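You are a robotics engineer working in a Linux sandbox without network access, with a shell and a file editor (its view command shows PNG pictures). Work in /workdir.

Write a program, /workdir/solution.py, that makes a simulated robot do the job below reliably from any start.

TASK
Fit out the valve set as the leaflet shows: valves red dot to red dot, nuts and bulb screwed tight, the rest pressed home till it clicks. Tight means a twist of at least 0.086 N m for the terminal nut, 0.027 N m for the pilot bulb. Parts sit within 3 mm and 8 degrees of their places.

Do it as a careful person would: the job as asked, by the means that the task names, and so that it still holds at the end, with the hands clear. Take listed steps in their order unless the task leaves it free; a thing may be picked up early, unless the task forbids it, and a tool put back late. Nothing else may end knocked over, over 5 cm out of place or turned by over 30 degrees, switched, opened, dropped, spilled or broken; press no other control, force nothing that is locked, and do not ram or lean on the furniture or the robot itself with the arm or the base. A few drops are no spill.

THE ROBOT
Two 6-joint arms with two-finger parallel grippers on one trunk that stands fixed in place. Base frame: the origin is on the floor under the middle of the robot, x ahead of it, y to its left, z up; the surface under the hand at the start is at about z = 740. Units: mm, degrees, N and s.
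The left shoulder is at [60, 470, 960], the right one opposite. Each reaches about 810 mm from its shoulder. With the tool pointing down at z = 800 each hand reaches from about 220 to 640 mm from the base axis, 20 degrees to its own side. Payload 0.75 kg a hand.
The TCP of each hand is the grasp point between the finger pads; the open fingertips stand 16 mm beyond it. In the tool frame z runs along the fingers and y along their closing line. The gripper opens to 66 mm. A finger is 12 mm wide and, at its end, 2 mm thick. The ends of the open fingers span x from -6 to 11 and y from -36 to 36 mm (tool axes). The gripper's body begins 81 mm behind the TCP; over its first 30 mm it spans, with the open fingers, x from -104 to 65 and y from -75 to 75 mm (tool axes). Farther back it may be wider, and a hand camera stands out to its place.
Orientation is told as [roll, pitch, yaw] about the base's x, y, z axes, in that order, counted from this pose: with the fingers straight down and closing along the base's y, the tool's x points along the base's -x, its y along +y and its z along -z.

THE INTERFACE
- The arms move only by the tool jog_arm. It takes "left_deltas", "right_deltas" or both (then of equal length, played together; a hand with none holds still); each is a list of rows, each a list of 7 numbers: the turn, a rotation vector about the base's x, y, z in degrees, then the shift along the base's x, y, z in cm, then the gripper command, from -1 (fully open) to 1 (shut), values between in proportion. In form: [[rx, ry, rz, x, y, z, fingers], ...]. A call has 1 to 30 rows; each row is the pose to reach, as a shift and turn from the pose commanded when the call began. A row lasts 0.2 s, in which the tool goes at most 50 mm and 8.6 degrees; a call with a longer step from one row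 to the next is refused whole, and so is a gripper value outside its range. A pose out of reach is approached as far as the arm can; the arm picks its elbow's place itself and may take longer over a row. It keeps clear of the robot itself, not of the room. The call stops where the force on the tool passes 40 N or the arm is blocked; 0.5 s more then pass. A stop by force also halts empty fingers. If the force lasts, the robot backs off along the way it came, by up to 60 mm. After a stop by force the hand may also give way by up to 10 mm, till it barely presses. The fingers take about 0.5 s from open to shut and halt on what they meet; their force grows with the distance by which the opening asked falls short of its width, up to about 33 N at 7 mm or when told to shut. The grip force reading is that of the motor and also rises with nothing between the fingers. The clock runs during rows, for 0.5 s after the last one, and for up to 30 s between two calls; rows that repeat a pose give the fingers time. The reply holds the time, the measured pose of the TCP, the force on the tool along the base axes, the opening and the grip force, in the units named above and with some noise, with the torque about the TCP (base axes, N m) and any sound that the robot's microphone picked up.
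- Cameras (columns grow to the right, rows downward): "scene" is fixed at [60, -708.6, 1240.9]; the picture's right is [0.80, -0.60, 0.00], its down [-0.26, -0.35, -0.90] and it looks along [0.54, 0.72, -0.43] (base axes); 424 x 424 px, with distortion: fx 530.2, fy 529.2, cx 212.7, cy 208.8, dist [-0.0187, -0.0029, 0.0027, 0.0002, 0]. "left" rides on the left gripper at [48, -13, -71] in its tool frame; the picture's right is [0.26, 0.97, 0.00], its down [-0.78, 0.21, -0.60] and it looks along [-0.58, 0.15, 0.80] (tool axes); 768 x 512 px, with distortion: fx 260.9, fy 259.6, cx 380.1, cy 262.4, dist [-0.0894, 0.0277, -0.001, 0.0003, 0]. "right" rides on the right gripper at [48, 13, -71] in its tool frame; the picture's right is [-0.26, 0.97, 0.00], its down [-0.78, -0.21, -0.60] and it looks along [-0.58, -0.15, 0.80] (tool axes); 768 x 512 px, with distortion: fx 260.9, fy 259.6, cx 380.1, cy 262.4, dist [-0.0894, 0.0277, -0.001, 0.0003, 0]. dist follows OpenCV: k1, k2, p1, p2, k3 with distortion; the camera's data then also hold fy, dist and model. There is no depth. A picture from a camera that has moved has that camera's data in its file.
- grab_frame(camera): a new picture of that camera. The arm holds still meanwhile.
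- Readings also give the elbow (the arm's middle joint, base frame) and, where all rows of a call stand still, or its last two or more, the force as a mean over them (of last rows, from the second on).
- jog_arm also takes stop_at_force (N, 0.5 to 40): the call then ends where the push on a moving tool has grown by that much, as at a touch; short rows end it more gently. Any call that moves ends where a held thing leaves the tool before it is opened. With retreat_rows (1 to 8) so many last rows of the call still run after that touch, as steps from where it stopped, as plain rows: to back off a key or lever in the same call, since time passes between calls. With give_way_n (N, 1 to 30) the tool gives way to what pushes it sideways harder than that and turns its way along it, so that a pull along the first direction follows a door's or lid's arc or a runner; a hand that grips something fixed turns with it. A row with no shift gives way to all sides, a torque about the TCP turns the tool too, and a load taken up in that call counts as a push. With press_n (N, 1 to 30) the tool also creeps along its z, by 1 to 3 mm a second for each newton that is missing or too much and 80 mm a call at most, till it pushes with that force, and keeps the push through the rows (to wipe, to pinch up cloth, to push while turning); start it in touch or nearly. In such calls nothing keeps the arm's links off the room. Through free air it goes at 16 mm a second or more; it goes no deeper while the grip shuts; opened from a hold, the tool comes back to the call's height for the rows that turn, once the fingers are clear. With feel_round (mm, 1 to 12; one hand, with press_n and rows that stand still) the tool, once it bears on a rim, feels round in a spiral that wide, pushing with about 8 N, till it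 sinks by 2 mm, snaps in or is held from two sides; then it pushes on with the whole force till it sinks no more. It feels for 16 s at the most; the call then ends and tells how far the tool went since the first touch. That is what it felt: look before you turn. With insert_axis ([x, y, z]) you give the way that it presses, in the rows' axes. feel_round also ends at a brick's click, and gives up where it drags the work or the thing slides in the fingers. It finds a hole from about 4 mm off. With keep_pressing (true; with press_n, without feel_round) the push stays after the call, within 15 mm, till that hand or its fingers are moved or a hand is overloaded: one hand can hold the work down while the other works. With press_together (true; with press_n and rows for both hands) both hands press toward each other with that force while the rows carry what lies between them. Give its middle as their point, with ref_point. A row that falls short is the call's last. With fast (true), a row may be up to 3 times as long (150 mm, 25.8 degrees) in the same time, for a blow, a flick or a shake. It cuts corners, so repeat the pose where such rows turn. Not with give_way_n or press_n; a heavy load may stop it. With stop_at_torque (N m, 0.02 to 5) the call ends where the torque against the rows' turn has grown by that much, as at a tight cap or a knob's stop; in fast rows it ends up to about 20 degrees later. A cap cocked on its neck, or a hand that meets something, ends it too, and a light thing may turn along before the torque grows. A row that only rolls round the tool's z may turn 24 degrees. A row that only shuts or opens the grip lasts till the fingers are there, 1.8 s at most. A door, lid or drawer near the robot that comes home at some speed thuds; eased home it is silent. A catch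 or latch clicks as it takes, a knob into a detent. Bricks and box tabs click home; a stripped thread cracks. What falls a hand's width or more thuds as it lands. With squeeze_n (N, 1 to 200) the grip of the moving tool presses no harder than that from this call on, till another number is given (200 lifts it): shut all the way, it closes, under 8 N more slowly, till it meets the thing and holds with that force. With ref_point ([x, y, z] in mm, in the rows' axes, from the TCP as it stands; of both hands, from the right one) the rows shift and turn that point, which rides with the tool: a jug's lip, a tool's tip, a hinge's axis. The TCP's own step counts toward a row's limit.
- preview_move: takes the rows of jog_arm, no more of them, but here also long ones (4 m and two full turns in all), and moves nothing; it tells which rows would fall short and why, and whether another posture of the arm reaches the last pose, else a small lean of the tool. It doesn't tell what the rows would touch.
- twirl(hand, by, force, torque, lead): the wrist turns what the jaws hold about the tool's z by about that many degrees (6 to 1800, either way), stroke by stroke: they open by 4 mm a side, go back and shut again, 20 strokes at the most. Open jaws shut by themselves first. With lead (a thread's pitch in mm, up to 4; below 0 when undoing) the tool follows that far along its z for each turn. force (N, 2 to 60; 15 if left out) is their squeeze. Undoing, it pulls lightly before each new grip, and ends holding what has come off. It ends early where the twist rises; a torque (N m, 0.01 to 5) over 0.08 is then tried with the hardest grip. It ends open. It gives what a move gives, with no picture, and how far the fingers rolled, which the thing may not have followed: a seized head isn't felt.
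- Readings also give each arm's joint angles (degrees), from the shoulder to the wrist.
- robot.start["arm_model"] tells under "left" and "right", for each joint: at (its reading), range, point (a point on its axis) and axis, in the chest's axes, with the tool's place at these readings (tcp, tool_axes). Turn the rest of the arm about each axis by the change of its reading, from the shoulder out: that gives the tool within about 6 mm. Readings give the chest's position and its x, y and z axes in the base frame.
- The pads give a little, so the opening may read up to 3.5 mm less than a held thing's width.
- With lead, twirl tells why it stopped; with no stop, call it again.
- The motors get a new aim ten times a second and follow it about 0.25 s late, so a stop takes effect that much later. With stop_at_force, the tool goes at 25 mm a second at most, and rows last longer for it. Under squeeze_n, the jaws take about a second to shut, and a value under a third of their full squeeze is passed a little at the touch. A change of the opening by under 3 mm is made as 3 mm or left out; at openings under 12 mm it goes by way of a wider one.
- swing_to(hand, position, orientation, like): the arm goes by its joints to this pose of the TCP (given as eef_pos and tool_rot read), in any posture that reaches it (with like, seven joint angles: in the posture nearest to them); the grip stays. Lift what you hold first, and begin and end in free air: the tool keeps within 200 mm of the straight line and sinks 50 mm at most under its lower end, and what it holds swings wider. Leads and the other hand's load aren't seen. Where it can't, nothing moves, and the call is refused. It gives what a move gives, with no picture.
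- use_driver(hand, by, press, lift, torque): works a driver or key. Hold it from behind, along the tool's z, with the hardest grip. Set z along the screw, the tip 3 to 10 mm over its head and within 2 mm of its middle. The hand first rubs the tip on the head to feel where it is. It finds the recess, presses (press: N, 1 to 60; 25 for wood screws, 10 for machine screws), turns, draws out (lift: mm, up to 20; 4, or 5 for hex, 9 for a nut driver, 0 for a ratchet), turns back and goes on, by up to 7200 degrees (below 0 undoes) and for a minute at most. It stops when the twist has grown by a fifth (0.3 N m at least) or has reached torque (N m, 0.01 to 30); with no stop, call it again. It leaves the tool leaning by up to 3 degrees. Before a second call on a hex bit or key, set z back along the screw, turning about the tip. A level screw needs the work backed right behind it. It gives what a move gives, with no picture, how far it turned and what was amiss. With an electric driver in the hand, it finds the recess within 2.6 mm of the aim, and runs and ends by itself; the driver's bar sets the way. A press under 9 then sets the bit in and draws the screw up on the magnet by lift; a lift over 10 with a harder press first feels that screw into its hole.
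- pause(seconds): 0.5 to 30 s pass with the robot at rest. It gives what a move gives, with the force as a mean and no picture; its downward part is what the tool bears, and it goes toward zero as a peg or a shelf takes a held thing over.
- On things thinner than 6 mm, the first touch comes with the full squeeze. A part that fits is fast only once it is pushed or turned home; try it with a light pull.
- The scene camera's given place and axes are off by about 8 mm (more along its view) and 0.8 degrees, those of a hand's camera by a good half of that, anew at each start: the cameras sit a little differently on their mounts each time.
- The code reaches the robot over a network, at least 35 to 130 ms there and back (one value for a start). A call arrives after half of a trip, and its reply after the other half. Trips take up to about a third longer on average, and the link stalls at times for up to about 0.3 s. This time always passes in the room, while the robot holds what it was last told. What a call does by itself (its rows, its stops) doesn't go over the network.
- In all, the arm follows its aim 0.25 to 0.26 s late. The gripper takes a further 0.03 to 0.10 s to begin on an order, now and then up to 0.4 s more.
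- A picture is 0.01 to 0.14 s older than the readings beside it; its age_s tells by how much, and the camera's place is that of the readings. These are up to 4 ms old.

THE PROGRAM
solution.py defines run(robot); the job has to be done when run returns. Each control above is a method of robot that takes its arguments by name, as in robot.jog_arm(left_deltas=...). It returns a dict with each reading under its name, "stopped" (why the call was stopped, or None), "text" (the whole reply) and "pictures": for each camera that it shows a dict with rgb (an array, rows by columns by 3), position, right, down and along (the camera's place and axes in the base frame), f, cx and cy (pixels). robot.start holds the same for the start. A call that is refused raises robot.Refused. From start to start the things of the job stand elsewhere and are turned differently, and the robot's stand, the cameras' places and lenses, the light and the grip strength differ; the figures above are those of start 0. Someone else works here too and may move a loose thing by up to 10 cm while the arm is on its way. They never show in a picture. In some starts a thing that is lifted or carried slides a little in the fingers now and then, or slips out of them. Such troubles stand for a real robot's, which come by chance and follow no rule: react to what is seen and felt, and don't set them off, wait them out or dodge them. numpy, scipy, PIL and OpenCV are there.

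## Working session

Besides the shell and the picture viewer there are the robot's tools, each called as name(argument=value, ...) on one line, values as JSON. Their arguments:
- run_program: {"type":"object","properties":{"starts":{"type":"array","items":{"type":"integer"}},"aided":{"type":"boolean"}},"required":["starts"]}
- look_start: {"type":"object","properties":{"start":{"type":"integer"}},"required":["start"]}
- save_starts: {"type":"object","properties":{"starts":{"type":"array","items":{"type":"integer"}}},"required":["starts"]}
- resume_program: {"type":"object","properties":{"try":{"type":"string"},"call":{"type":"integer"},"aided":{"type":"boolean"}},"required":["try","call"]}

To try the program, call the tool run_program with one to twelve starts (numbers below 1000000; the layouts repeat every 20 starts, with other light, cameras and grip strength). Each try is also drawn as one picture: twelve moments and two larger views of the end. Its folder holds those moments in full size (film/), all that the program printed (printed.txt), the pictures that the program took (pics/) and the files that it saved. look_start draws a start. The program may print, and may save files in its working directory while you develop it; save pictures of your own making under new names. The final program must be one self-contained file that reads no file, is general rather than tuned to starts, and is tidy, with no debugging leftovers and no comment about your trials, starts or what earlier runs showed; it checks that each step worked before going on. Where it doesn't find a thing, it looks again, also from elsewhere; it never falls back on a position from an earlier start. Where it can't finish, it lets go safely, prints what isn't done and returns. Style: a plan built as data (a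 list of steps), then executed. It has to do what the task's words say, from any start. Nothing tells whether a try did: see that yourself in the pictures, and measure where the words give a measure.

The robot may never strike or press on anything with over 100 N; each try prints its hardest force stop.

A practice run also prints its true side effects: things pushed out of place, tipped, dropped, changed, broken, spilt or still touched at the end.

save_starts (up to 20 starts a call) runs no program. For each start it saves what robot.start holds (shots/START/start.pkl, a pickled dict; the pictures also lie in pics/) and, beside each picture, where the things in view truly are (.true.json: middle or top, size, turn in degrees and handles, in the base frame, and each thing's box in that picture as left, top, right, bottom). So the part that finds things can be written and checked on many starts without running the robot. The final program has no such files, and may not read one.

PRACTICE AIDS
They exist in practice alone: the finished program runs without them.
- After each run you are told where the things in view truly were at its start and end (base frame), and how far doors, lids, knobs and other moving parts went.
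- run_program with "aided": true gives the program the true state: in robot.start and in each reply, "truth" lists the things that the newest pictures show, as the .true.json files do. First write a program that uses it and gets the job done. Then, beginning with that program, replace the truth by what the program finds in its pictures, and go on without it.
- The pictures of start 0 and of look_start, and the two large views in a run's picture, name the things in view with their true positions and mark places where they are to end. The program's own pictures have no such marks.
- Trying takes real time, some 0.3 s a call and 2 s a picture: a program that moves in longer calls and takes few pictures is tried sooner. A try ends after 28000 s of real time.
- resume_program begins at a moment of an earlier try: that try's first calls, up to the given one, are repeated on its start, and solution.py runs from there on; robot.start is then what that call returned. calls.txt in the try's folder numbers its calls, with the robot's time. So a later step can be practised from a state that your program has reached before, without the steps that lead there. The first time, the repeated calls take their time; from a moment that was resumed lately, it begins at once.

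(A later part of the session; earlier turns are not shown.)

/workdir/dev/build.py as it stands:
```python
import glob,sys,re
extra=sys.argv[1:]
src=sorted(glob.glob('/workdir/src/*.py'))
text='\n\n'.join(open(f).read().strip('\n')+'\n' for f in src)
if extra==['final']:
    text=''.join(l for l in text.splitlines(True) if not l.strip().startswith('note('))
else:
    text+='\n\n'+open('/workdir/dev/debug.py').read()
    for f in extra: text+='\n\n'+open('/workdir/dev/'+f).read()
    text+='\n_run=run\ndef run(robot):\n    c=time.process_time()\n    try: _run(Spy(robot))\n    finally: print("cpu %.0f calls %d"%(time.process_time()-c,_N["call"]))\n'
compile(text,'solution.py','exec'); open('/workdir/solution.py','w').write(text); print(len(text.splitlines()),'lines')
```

```bash
cd /workdir && rm -rf dev/src_ctx10 && cp -r src dev/src_ctx10 && python dev/build.py final && awk 'length>120' solution.py && grep -n 'note(' solution.py; python -m pyflakes solution.py 2>&1 | head; sed -n 1,560p solution.py
```

```text
2064 lines
python3.13: No module named pyflakes
"""Fits out the valve set in the leaflet's order.

PLAN, at the end of this file, lists the steps; Fitter carries them out. The hand cameras find
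the case, the board, the rack and each part by fitting solid models to the edges in a picture.
Each part is picked up, seen in the fingers, lowered by feel and then pressed till it clicks
or screwed till it is tight. After a trouble the part is looked for and the step begun again.
"""
import functools
import itertools
from dataclasses import dataclass, field, replace

import cv2
import numpy as np
from scipy.spatial import ConvexHull
from scipy.spatial.transform import Rotation

cv2.setNumThreads(1)

# ----------------------------------------------------------------------------------------
# Poses: 4 x 4 matrices in mm. A twist is (shift in mm, rotation vector in degrees).
# ----------------------------------------------------------------------------------------
RAD = np.pi / 180
UP = np.array([0.0, 0.0, 1.0])
TABLE = 740.0


def turn(vector):
    return cv2.Rodrigues(np.asarray(vector, float) * RAD)[0]


def turn_of(matrix):
    return Rotation.from_matrix(matrix).as_rotvec(degrees=True)


def rx(angle):
    return turn((angle, 0, 0))


def ry(angle):
    return turn((0, angle, 0))


def rz(angle):
    return turn((0, 0, angle))


def pose(place=(0, 0, 0), axes=None):
    result = np.eye(4)
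    result[:3, 3] = place
    if axes is not None:
        result[:3, :3] = axes
    return result


def inverse(a):
    return pose(-a[:3, :3].T @ a[:3, 3], a[:3, :3].T)


def carry(a, points):
    return np.asarray(points) @ a[:3, :3].T + a[:3, 3]


def twisted(a, twist):
    """The pose a, moved by a twist in its own axes."""
    return a @ pose(twist[:3], turn(twist[3:]))


def twist_between(a, b):
    step = inverse(a) @ b
    return np.r_[step[:3, 3], turn_of(step[:3, :3])]


def skew(v):
    return np.array([[0, -v[2], v[1]], [v[2], 0, -v[0]], [-v[1], v[0], 0]])


def adjoint(a):
    """Takes a twist in the frame a to the same motion told in a's parent frame."""
    axes = a[:3, :3]
    return np.block([[axes, skew(a[:3, 3]) @ axes * RAD], [np.zeros((3, 3)), axes]])


def shifted(a, shift):
    return pose(shift) @ a


def norm(v):
    return float(np.linalg.norm(v))


def unit(v):
    return v / np.maximum(np.linalg.norm(v, axis=-1, keepdims=True), 1e-9)


def wrap(angle, period=360.0):
    return (angle + period / 2) % period - period / 2


def heading(v):
    return np.arctan2(v[1], v[0]) / RAD


def angle_between(a, b):
    return np.arccos(np.clip(unit(a) @ unit(b), -1, 1)) / RAD


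# ----------------------------------------------------------------------------------------
# Solid models: convex blocks and cones, with points along the edges that a camera can see
# ----------------------------------------------------------------------------------------
FACES = 14


class Shape:
    def __init__(self):
        self.blocks, self.cones, self.edges, self.flanks, self.solids = [], [], [], [], []

    def _solid(self, middle, radius, colour):
        self.solids.append(np.r_[middle, radius, colour])
        return len(self.solids) - 1

    def _edge(self, points, tangents, owner, normals=0.0):
        """An edge that is given the normals of its two faces shows only where it is the outline."""
        count = len(points)
        self.edges.append(np.c_[points, np.broadcast_to(tangents, (count, 3)), np.full(count, owner),
                                np.arange(count), np.broadcast_to(normals, (count, 6))])

    def line(self, a, b, owner, gap=2.0, trim=0.0):
        a, b = np.asarray(a, float), np.asarray(b, float)
        length = norm(b - a)
        count = max(1, int((length - 2 * trim) / gap + 0.37))
        along = trim + (np.arange(count) + 0.5) / count * (length - 2 * trim)
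        self._edge(a + np.outer(along, unit(b - a)), (b - a) / length * gap, owner)

    def hull(self, corners, colour):
        corners = np.asarray(corners, float)
        planes = ConvexHull(corners).equations
        planes = planes[np.sort(np.unique(planes.round(4) + 0.0, axis=0, return_index=True)[1])][:FACES]
        middle = (corners.min(0) + corners.max(0)) / 2
        owner = self._solid(middle, np.linalg.norm(corners - middle, axis=1).max(), colour)
        self.blocks.append((owner, np.r_[planes, np.repeat(planes[:1], FACES - len(planes), 0)]))
        return owner

    def box(self, x, y, z, colour, rounded=0.0, gap=2.0, frame=None, foot=True):
        """A box between the given limits; its upright edges may be rounded."""
        frame = np.eye(4) if frame is None else frame
        ring = [(x[0], y[0]), (x[1], y[0]), (x[1], y[1]), (x[0], y[1])]
        owner = self.hull(carry(frame, [(*c, h) for c in ring for h in z]), colour)
        for a, b in zip(ring, ring[1:] + ring[:1]):
            for h in (z if foot else z[1:]):
                self.line(*carry(frame, [(*a, h), (*b, h)]), owner, gap, rounded + 0.3)
            if not rounded and z[1] - z[0] > 2.5:
                self.line(*carry(frame, [(*a, z[0]), (*a, z[1])]), owner, gap, 0.3)
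        return self

    def lathe(self, frame, profile, colour, rims=None, gap=1.6, outline=True):
        """A body turned about the frame's z from (radius, height) pairs; rims lists its sharp edges."""
        frame = pose((*frame, 0)) if len(frame) == 2 else frame
        axis, owners = frame[:3, 2], []
        for (r0, z0), (r1, z1) in zip(profile, profile[1:]):
            if z1 - z0 > 1e-6:
                foot = frame[:3, 3] + axis * z0
                owner = self._solid(foot + axis * (z1 - z0) / 2, np.hypot(max(r0, r1), (z1 - z0) / 2), colour)
                self.cones.append(np.r_[owner, foot, axis, z1 - z0, r0, r1])
                length = np.hypot(z1 - z0, r1 - r0)
                count = int(length / gap + 0.37) if outline and z1 - z0 > 0.9 else 0
                self.flanks += [(len(self.cones) - 1, (k + 0.5) / count, side, gap / length, k)
                                for k in range(count) for side in (-1, 1)]
            owners.append(len(self.solids) - 1 if z1 - z0 > 1e-6 else None)
        slopes = np.diff([(0, profile[0][1]), *profile, (0, profile[-1][1])], axis=0)
        for k, (radius, height) in enumerate(profile):
            owner = next(o for o in (owners[k - 1] if k else None, *owners[k:k + 1]) if o is not None)
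            count = max(8, int(2 * np.pi * radius / gap + 0.37))
            a = (np.arange(count) + 0.5) * 2 * np.pi / count
            points = np.c_[radius * np.cos(a), radius * np.sin(a), np.full(count, height)]
            tangents = np.c_[-np.sin(a), np.cos(a), 0 * a] * 2 * np.pi * radius / count
            normals = np.hstack([np.c_[dz * np.cos(a), dz * np.sin(a), 0 * a - dr] @ frame[:3, :3].T
                                 for dr, dz in slopes[k:k + 2]])
            if rims is None or k in rims:
                self._edge(carry(frame, points), tangents @ frame[:3, :3].T, owner)
            elif outline:
                self._edge(carry(frame, points), tangents @ frame[:3, :3].T, owner, normals)
        return self

    def disc(self, frame, radius, height, colour):
        return self.lathe(frame, [(radius, height - 0.3), (radius, height + 0.05)], colour, [1], outline=False)

    def done(self):
        self.solids = np.array(self.solids)
        self.block_ids = np.array([b[0] for b in self.blocks], int)
        self.blocks = np.array([b[1] for b in self.blocks]).reshape(-1, FACES, 4)
        self.cones = np.array(self.cones).reshape(-1, 10)
        self.edges = np.concatenate(self.edges + [np.zeros((0, 14))])
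        self.flanks = np.array(self.flanks).reshape(-1, 5)
        return self

    @staticmethod
    def joined(placed, edges=True):
        """One shape out of (shape, pose) pairs; starts tells where each one's solids begin."""
        whole, solids, cones = Shape(), 0, 0
        whole.block_ids, whole.starts = [], []
        for shape, at in placed:
            axes = at[:3, :3].T
            normals = shape.blocks[..., :3] @ axes
            whole.solids.append(np.c_[carry(at, shape.solids[:, :3]), shape.solids[:, 3:]])
            whole.blocks.append(np.concatenate([normals, (shape.blocks[..., 3] - normals @ at[:3, 3])[..., None]], 2))
            whole.block_ids.append(shape.block_ids + solids)
            whole.cones.append(np.c_[shape.cones[:, 0] + solids, carry(at, shape.cones[:, 1:4]),
                                     shape.cones[:, 4:7] @ axes, shape.cones[:, 7:]])
            rows = shape.edges if edges else shape.edges[:0]
            whole.edges.append(np.c_[carry(at, rows[:, :3]), rows[:, 3:6] @ axes, rows[:, 6] + solids, rows[:, 7],
                                     rows[:, 8:11] @ axes, rows[:, 11:] @ axes])
            whole.flanks.append(shape.flanks + [cones, 0, 0, 0, 0])
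            whole.starts.append(solids)
            solids, cones = solids + len(shape.solids), cones + len(shape.cones)
        for name in ('solids', 'blocks', 'block_ids', 'cones', 'edges', 'flanks'):
            setattr(whole, name, np.concatenate(getattr(whole, name)))
        return whole

    def distance(self, points, limit=25.0):
        """About how far the nearest of the points lies outside the shape, up to limit."""
        middle, radius = self.solids[:, :3], self.solids[:, 3] + limit
        near = ((middle + radius[:, None] > points.min(0)) & (middle - radius[:, None] < points.max(0))).all(1)
        result = limit
        planes = self.blocks[near[self.block_ids]]
        if len(planes):
            result = min(result, (planes[..., :3] @ points.T + planes[..., 3:]).max(1).min())
        cones = self.cones[near[self.cones[:, 0].astype(int)]]
        if len(cones):
            foot, axis, (height, r0, r1) = cones[:, 1:4], cones[:, 4:7], cones[:, 7:].T
            rise = points @ axis.T - (foot * axis).sum(1)
            square = (points ** 2).sum(1)[:, None] - 2 * points @ foot.T + (foot ** 2).sum(1) - rise ** 2
            out = np.sqrt(np.maximum(square, 0)) - r0 - (r1 - r0) * np.clip(rise / height, 0, 1)
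            over = np.maximum(-rise, rise - height)
            result = min(result, np.where((out > 0) & (over > 0), np.hypot(out, over), np.maximum(out, over)).min())
        return float(result)

    def contour(self, eye):
        """Rows of (point, tangent, solid, count along the edge): sharp edges and outlines seen from eye."""
        cone, (_, part, side, step, count) = self.cones[self.flanks[:, 0].astype(int)], self.flanks.T
        foot, axis, height, r0, r1 = cone[:, 1:4], cone[:, 4:7], cone[:, 7], cone[:, 8], cone[:, 9]
        rise = ((eye - foot) * axis).sum(1)
        across = eye - foot - rise[:, None] * axis
        cos = (r0 + (r1 - r0) / height * rise) / np.maximum(np.linalg.norm(across, axis=1), 1e-6)
        out = unit(across)
        out = out * cos[:, None] + np.cross(axis, out) * (side * np.sqrt(np.clip(1 - cos ** 2, 0, 1)))[:, None]
        slope = axis * height[:, None] + out * (r1 - r0)[:, None]
        tangent = slope * (step * (abs(cos) < 1))[:, None]
        edges, toward = self.edges[:, :8].copy(), eye - self.edges[:, :3]
        edges[(self.edges[:, 8:11] * toward).sum(1) * (self.edges[:, 11:] * toward).sum(1) > 0, 3:6] = 0
        return np.r_[edges, np.c_[foot + out * r0[:, None] + slope * part[:, None], tangent, cone[:, 0], count]]


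class Sight:
    """Shapes placed in a camera's frame, for casting rays from the camera."""

    def __init__(self, placed):
        whole = Shape.joined(placed, edges=False)
        self.first = whole.starts + [len(whole.solids)]
        self.solids, self.cones = whole.solids.astype('f4'), whole.cones[:, 1:]
        self.blocks = (whole.blocks * [1, 1, 1, -1]).astype('f4')
        self.rows = np.zeros(len(self.solids), int)
        self.rows[whole.block_ids] = np.arange(len(self.blocks))
        self.rows[whole.cones[:, 0].astype(int)] = -1 - np.arange(len(self.cones))

    def _hit_blocks(self, rays, planes):
        rate = np.einsum('nkj,nj->nk', planes[..., :3], rays)
        reach = planes[..., 3] / np.where(abs(rate) < 1e-7, 1e-7, rate)
        entry = np.where(rate <= -1e-7, reach, -1e6)
        face = entry.argmax(1)
        pick = np.arange(len(rays))
        near, far = entry[pick, face], np.where(rate > -1e-7, reach, 1e6).min(1)
        return np.where((near < far) & (near > 0), near, np.inf), planes[pick, face, :3]

    def _hit_cones(self, rays, cones):
        foot, axis, height, r0, r1 = cones[:, :3], cones[:, 3:6], cones[:, 6], cones[:, 7], cones[:, 8]
        rate, base, k = (rays * axis).sum(1), (foot * axis).sum(1), (r1 - r0) / height
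        rate = np.where(abs(rate) < 1e-7, 1e-7, rate)
        a = 1 - (1 + k * k) * rate ** 2
        a = np.where(abs(a) < 1e-9, 1e-9, a)
        b = -(rays * foot).sum(1) + rate * base - (r0 - k * base) * k * rate
        c = (foot * foot).sum(1) - base ** 2 - (r0 - k * base) ** 2
        square = b * b - a * c
        root = np.sqrt(np.maximum(square, 0))
        t = np.array([(-b - root) / a, (-b + root) / a, base / rate, (base + height) / rate])
        z = t[:2] * rate - base
        good = np.r_[(square > 0) & (z >= 0) & (z <= height), a * t[2:] ** 2 + 2 * b * t[2:] + c <= 0]
        t = np.where(good & (t > 0), t, np.inf)
        face, near = t.argmin(0), t.min(0)
        out = rays * np.minimum(near, 1e4)[:, None] - foot
        out = unit(unit(out - (out * axis).sum(1)[:, None] * axis) - k[:, None] * axis)
        return near, np.where((face < 2)[:, None], out, axis * (2 * face - 5)[:, None])

    def cast(self, rays):
        """For each unit ray: the distance to the first solid, its number (or -1) and its normal there."""
        rays = rays.astype('f4')
        middle, radius = self.solids[:, :3], self.solids[:, 3]
        clear = (middle ** 2).sum(1) - radius ** 2
        ray, solid = np.nonzero(rays @ middle.T > np.where(clear > 0, np.sqrt(abs(clear)), -1e6).astype('f4'))
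        row = self.rows[solid]
        block = row >= 0
        reach, normal = np.empty(len(ray)), np.empty((len(ray), 3))
        reach[block], normal[block] = self._hit_blocks(rays[ray[block]], self.blocks[row[block]])
        reach[~block], normal[~block] = self._hit_cones(rays[ray[~block]], self.cones[-1 - row[~block]])
        order = np.nonzero(np.isfinite(reach))[0]
        order = order[np.argsort(-reach[order])]
        distance, which, facing = np.full(len(rays), np.inf), np.full(len(rays), -1), np.zeros((len(rays), 3))
        distance[ray[order]], which[ray[order]], facing[ray[order]] = reach[order], solid[order], normal[order]
        return distance, which, facing

    def colours(self, which, facing, up):
        """The colours to be expected, lit from above; a bench of middle tone lies behind all."""
        lit = self.solids[which, 4:7] * (0.62 + 0.38 * np.clip(facing @ up, -0.4, 1))[:, None]
        return np.where((which >= 0)[:, None], lit, BENCH[:3])


# ----------------------------------------------------------------------------------------
# Pictures, and fitting a shape's pose to the edges in a picture
# ----------------------------------------------------------------------------------------
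class Picture:
    def __init__(self, data):
        self.rgb = np.ascontiguousarray(data['rgb'])
        self.image = cv2.GaussianBlur(self.rgb.astype('f4'), (0, 0), 0.6)
        self.focus = np.array([data['f'], data.get('fy', data['f'])], float)
        self.centre = np.array([data['cx'], data['cy']], float)
        self.lens = np.array(data.get('dist', np.zeros(5)), float)
        self.size = np.array(self.rgb.shape[1::-1])
        u, _, v = np.linalg.svd(np.array([data['right'], data['down'], data['along']], float).T)
        self.told = pose(data['position'], u @ v)
        self._maps = None

    def project(self, points):
        depth = np.maximum(points[..., 2], 1e-3)
        x, y = np.clip(points[..., 0] / depth, -9, 9), np.clip(points[..., 1] / depth, -9, 9)
        k1, k2, p1, p2, k3 = self.lens
        r = x * x + y * y
        near = np.minimum(r, 5)
        scale = 1 + near * (k1 + near * (k2 + near * k3))
        bent = np.stack([x * scale + 2 * p1 * x * y + p2 * (r + 2 * x * x),
                         y * scale + 2 * p2 * x * y + p1 * (r + 2 * y * y)], -1)
        return bent * self.focus + self.centre

    def rays(self, pixels):
        matrix = np.array([[self.focus[0], 0, self.centre[0]], [0, self.focus[1], self.centre[1]], [0, 0, 1]])
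        flat = cv2.undistortPointsIter(np.array(pixels, float).reshape(-1, 1, 2), matrix, self.lens,
                                       None, None, (cv2.TERM_CRITERIA_COUNT, 12, 0))[:, 0]
        return unit(np.c_[flat, np.ones(len(flat))])

    def shows(self, pixels, margin=4):
        return ((pixels > margin) & (pixels < self.size - 1 - margin)).all(-1)

    def sample(self, pixels):
        pixels = pixels.astype('f4')
        return cv2.remap(self.image, pixels[..., 0], pixels[..., 1], cv2.INTER_LINEAR,
                         borderMode=cv2.BORDER_REPLICATE)

    def edge_maps(self):
        """At half size, for 8 directions: how clear an edge across that direction is, spread out a little."""
        if self._maps is None:
            small = cv2.resize(self.image, None, fx=0.5, fy=0.5, interpolation=cv2.INTER_AREA)
            small = np.log(small + 25)
            gx, gy = (cv2.Sobel(small, cv2.CV_32F, *d, scale=0.25) for d in ((1, 0), (0, 1)))
            xx, yy, xy = (cv2.transform(g, np.ones((1, 3), 'f4')) for g in (gx * gx, gy * gy, gx * gy))
            power = xx + yy + 1e-9
            strength = power / (power + 0.05)
            maps = []
            for a in np.arange(8) * np.pi / 8:
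                c, s = float(np.cos(a)), float(np.sin(a))
                fitting = np.square(np.square((xx * (c * c) + yy * (s * s) + xy * (2 * c * s)) / power))
                clear = cv2.GaussianBlur(cv2.dilate(strength * fitting, np.ones((2, 2), 'u1')), (0, 0), 0.9)
                maps.append(clear - cv2.blur(clear, (15, 15)) * 0.8)
            self._maps = np.array(maps)
        return self._maps


class Outline:
    """The edge points of a shape that the camera should see, with the colours expected on both sides."""

    def __init__(self, picture, shape, at, others, up, spacing=4.0, margin=4):
        self.picture, self.at = picture, at
        rows = shape.contour(inverse(at)[:3, 3])
        points, tangents = carry(at, rows[:, :3]), rows[:, 3:6] @ at[:3, :3].T
        pixels = picture.project(points)
        along = (picture.project(points + 0.05 * tangents) - pixels) * 20
        step = np.linalg.norm(along, axis=1)
        steep = np.linalg.norm(np.cross(unit(tangents), unit(points)), axis=1) > 0.2
        stride = np.clip(np.round(spacing / np.maximum(step, 1e-3)), 1, 9)
        index = np.nonzero((points[:, 2] > 10) & picture.shows(pixels, margin) & steep
                           & (rows[:, 7] % stride == stride // 2))[0]
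        points, tangents, count = points[index], tangents[index], len(index)
        distance = np.linalg.norm(points, axis=1)
        aside = unit(np.cross(points, tangents)) * (1.3 * distance / picture.focus[0])[:, None]
        sight = Sight([(shape, at)] + others)
        reach, which, facing = sight.cast(unit(np.r_[points - aside, points + aside]))
        colours = sight.colours(which, facing, up).reshape(2, count, 3)
        steady = np.where(which >= 0, sight.solids[which, 7], BENCH[3]).reshape(2, count).min(0)
        reach, which, facing = reach.reshape(2, count), which.reshape(2, count), facing.reshape(2, count, 3)
        own = (which >= 0) & (which < sight.first[1])
        slack = 1.0 + 0.03 * distance
        touching = own & (abs(reach - distance) < np.where(which == rows[index, 6], 3 * slack, slack))
        covered = ~own & (reach < distance - slack)
        crease = (facing[0] * facing[1]).sum(1) < 0.85
        jump = abs(np.minimum(reach[0], 1e4) - np.minimum(reach[1], 1e4)) > 3 * slack
        differ = abs(colours[0] - colours[1]).max(1) > 12
        keep = touching.any(0) & ~covered.any(0) & (crease | jump | differ)
        index = index[keep]
        self.points, self.pixels, self.count = rows[index, :3], pixels[index], len(index)
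        normal = unit(along[index][:, ::-1] * [-1, 1])
        toward = picture.project(points[keep] + aside[keep]) - self.pixels
        self.normal = normal * np.sign((normal * toward).sum(1))[:, None]
        colours = colours[:, keep]
        change = (colours[1] - colours[0]) / (colours.mean((0, 2))[:, None] + 25)
        self.change = unit(change)
        contrast = np.linalg.norm(change, axis=1)
        self.sure = np.clip((contrast - 0.25) / 0.35, 0, 1) * steady[keep]
        self.weight = np.clip(0.35 + contrast, 0, 1)

    def motion(self):
        """How each point's pixel moves with a twist of the shape: count x 2 x 6."""
        points = carry(self.at, self.points)
        moves = [np.broadcast_to(axis, points.shape) for axis in self.at[:3, :3].T]
        moves += [np.cross(axis, points - self.at[:3, 3]) * RAD for axis in self.at[:3, :3].T]
        moved = self.picture.project(points + 0.01 * np.array(moves))
        return ((moved - self.pixels) * 100).transpose(1, 2, 0)

    def edges(self, span):
        """Along each normal, within span pixels: the places of the edges found and their clearness."""
        offsets = np.arange(-span - 2, span + 3)
        line = self.pixels[:, None] + offsets[None, :, None] * self.normal[:, None]
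        side = (self.normal[:, ::-1] * [-1, 1])[:, None]
        profile = (self.picture.sample(line + 0.8 * side) + self.picture.sample(line - 0.8 * side)) / 2
        change = profile[:, 2:] - profile[:, :-2]
        size = np.linalg.norm(change, axis=2)
        agreeing = np.maximum(np.einsum('nkj,nj->nk', change, self.change), 0)
        value = self.sure[:, None] * agreeing + (1 - self.sure[:, None]) * size
        before, here, after = value[:, :-2], value[:, 1:-1], value[:, 2:]
        peak = (here > before) & (here >= after)
        place = offsets[2:-2] + 0.5 * (before - after) / np.minimum(before - 2 * here + after, -1e-6) * peak
        relative = here / (profile[:, 2:-2].mean(2) + 25)
        return place, peak * relative ** 2 / (relative ** 2 + 0.16 ** 2) * np.minimum(1, 0.7 + 0.6 * relative)


@dataclass
class Fit:
    at: np.ndarray
    information: np.ndarray
    support: float
    count: int
    score: float
    outline: Outline = None

    def noise(self):
        return np.linalg.inv(self.information + 1e-4 * np.eye(6)) + np.diag([0.08] * 3 + [0.04] * 3) ** 2


def search(picture, shape, at, spread, others, up, tries=500, keep=3, seed=0):
    """Coarse search round a pose; the columns of spread are twists of one standard deviation."""
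    outline = Outline(picture, shape, at, others, up, spacing=6.0)
    if outline.count < 12:
        return [at]
    random = np.random.default_rng(seed)
    use = np.sort(random.permutation(outline.count)[:260])
    maps = picture.edge_maps()
    motion = (outline.motion()[use] @ spread / 2).astype('f4')
    start = (outline.pixels[use] / 2 + 0.75).astype('f4')
    plane = np.round(np.arctan2(*outline.normal[use].T[::-1]) / np.pi * 8).astype(int) % 8
    weight = (outline.weight[use] / outline.weight[use].sum()).astype('f4')
    height, width = maps.shape[1:]

    def merit(steps):
        steps = steps.astype('f4')
        x = np.clip(start[:, 0] + steps @ motion[:, 0].T, 0, width - 1).astype(int)
        y = np.clip(start[:, 1] + steps @ motion[:, 1].T, 0, height - 1).astype(int)
        return maps.ravel()[(plane * height + y) * width + x] @ weight - 0.004 * (steps ** 2).sum(1)

    rates, basis = np.linalg.eigh(np.einsum('nij,nik->jk', motion, motion) / len(use))
    rates = np.sqrt(np.maximum(rates, 1e-9))
    steps = random.normal(size=(2 * tries, len(rates))) * np.where(np.arange(len(rates)) >= len(rates) - 2, 1.3, 0.6)
    steps = np.r_[steps @ basis.T, np.zeros((1, len(rates)))]
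    values = merit(steps)
    for pixels, parents in ((1.8, 24), (1.3, 16), (0.9, 12), (0.6, 8)):
        best, order = [], np.argsort(-values)[:tries // 2]
        spots = steps[order] @ basis * rates
        free = np.ones(len(order), bool)
        while free.any() and len(best) < parents:
            k = free.argmax()
            best.append(order[k])
            free &= np.linalg.norm(spots - spots[k], axis=1) > 1.6
        brood = random.normal(size=(len(best), tries // 2 // len(best), len(rates))) * np.minimum(pixels / rates, 0.7)
        brood[:, 0] = 0
        steps = steps[best][:, None] + brood @ basis.T
        values = merit(steps.reshape(-1, len(rates)))
        winners = values.reshape(len(best), -1).argmax(1)
        steps, values = steps[np.arange(len(best)), winners], values.reshape(len(best), -1).max(1)
    order = np.argsort(-values)[:keep]
    return [twisted(at, spread @ steps[k]) for k in order if values[k] > 0.8 * values.max() or k == order[0]]


def refine(picture, shape, at, prior, spread, others, up, rounds=((6, 2.5), (3, 1.0))):
    """Pulls a pose onto the edges; it is held toward prior by spread, and moves only within spread."""
    fit = Fit(at, np.zeros((6, 6)), 0.0, 0, 0.0)
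    for span, width in rounds:
        outline = Outline(picture, shape, at, others, up)
        if outline.count < 8:
            return Fit(at, np.zeros((6, 6)), 0.0, outline.count, 0.0)
        place, clear = outline.edges(span)
        full = np.einsum('ni,nij->nj', outline.normal, outline.motion())
        slope = full @ spread
        before = np.linalg.lstsq(spread, twist_between(prior, at), rcond=None)[0]
        step, rows = np.zeros(spread.shape[1]), np.arange(outline.count)
        share = min(1.0, (40 / outline.count) ** 0.6)
        for sigma in np.geomspace(width, 0.8, 6):
            likely = clear * np.exp(-0.5 * ((place - (slope @ step)[:, None]) / sigma) ** 2)
            best = likely.argmax(1)
            found, value = place[rows, best], likely[rows, best]
            trust = outline.weight * value * value / (likely.sum(1) + 0.08)
            weight = trust * share / (0.5 * sigma) ** 2
            step = np.linalg.solve((slope.T * weight) @ slope + np.eye(len(step)), (slope.T * weight) @ found - before)
        at = twisted(at, spread @ step)
        support = float(value @ outline.weight / outline.weight.sum())
        score = float((value - 0.2) @ outline.weight) * share - 0.25 * float((before + step) @ (before + step))
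        fit = Fit(at, (full.T * weight) @ full, support, outline.count, score, outline)
    return fit


def locate(picture, shape, prior, spread, others, up, tries=500, seed=0):
    starts = search(picture, shape, prior, spread, others, up, tries, seed=seed)
    fits = [refine(picture, shape, at, prior, spread, others, up, ((6, 2.5),)) for at in starts]
    return refine(picture, shape, max(fits, key=lambda f: f.score).at, prior, spread, others, up, ((3, 1.2),))


# ----------------------------------------------------------------------------------------
# The things of the job. Each one's frame lies in the middle of its underside, z up.
# A colour is red, green, blue and how far it can be relied on.
# ----------------------------------------------------------------------------------------
BENCH, BEECH, WALNUT = (155, 120, 92, 0.5), (198, 148, 98, 1), (75, 40, 28, 0.6)
MAROON, BLACK, CHARCOAL, HOLE = (78, 46, 43, 0.6), (38, 37, 39, 0.8), (28, 27, 30, 1), (12, 12, 12, 1)
NICKEL, BRASS, COPPER, MIRROR = (185, 180, 175, 0.8), (200, 150, 55, 0.7), (175, 80, 42, 0.8), (130, 110, 90, 0)
CHINA, IVORY, OPAL, BAKELITE = (205, 195, 185, 1), (205, 190, 165, 1), (220, 208, 200, 1), (50, 42, 38, 0.8)
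RED, ORANGE, BLUE = (215, 60, 55, 1), (215, 100, 50, 1), (70, 90, 170, 0.8)
GREEN, YELLOW, CRIMSON = (50, 115, 65, 1), (185, 155, 55, 1), (150, 45, 45, 1)

PANEL = 52.3
VALVE_PINS = ((-8, -2), (8, -2), (0, 9), (0, -9))


def around(middle, half):
    return middle - half, middle + half


def case_shape():
    shape, sockets = Shape(), PANEL + 13
    shape.box((-154, 154), (-99, 99), (0, 12), WALNUT, gap=12, rounded=3)
    shape.hull(list(itertools.product((-147, 147), (-92, 92), (12, PANEL - 3))), WALNUT)
    shape.box((-145.1, 145.1), (-90.4, 90.4), (PANEL - 3, PANEL), MAROON, gap=6, rounded=3, foot=False)
    for place in itertools.product((-140, 140), (-84.4, 84.4)):
        shape.disc(place, 2.6, PANEL + 0.5, NICKEL)
    for x in (-108, -36, 36, 108):
        shape.box(around(x, 19.1), (37.8, 79.9), (PANEL, sockets), BLACK, rounded=3, gap=3)
        for dx, dy in VALVE_PINS:
            shape.disc((x + dx, 62.3 + dy), 4.03, sockets, NICKEL)
```

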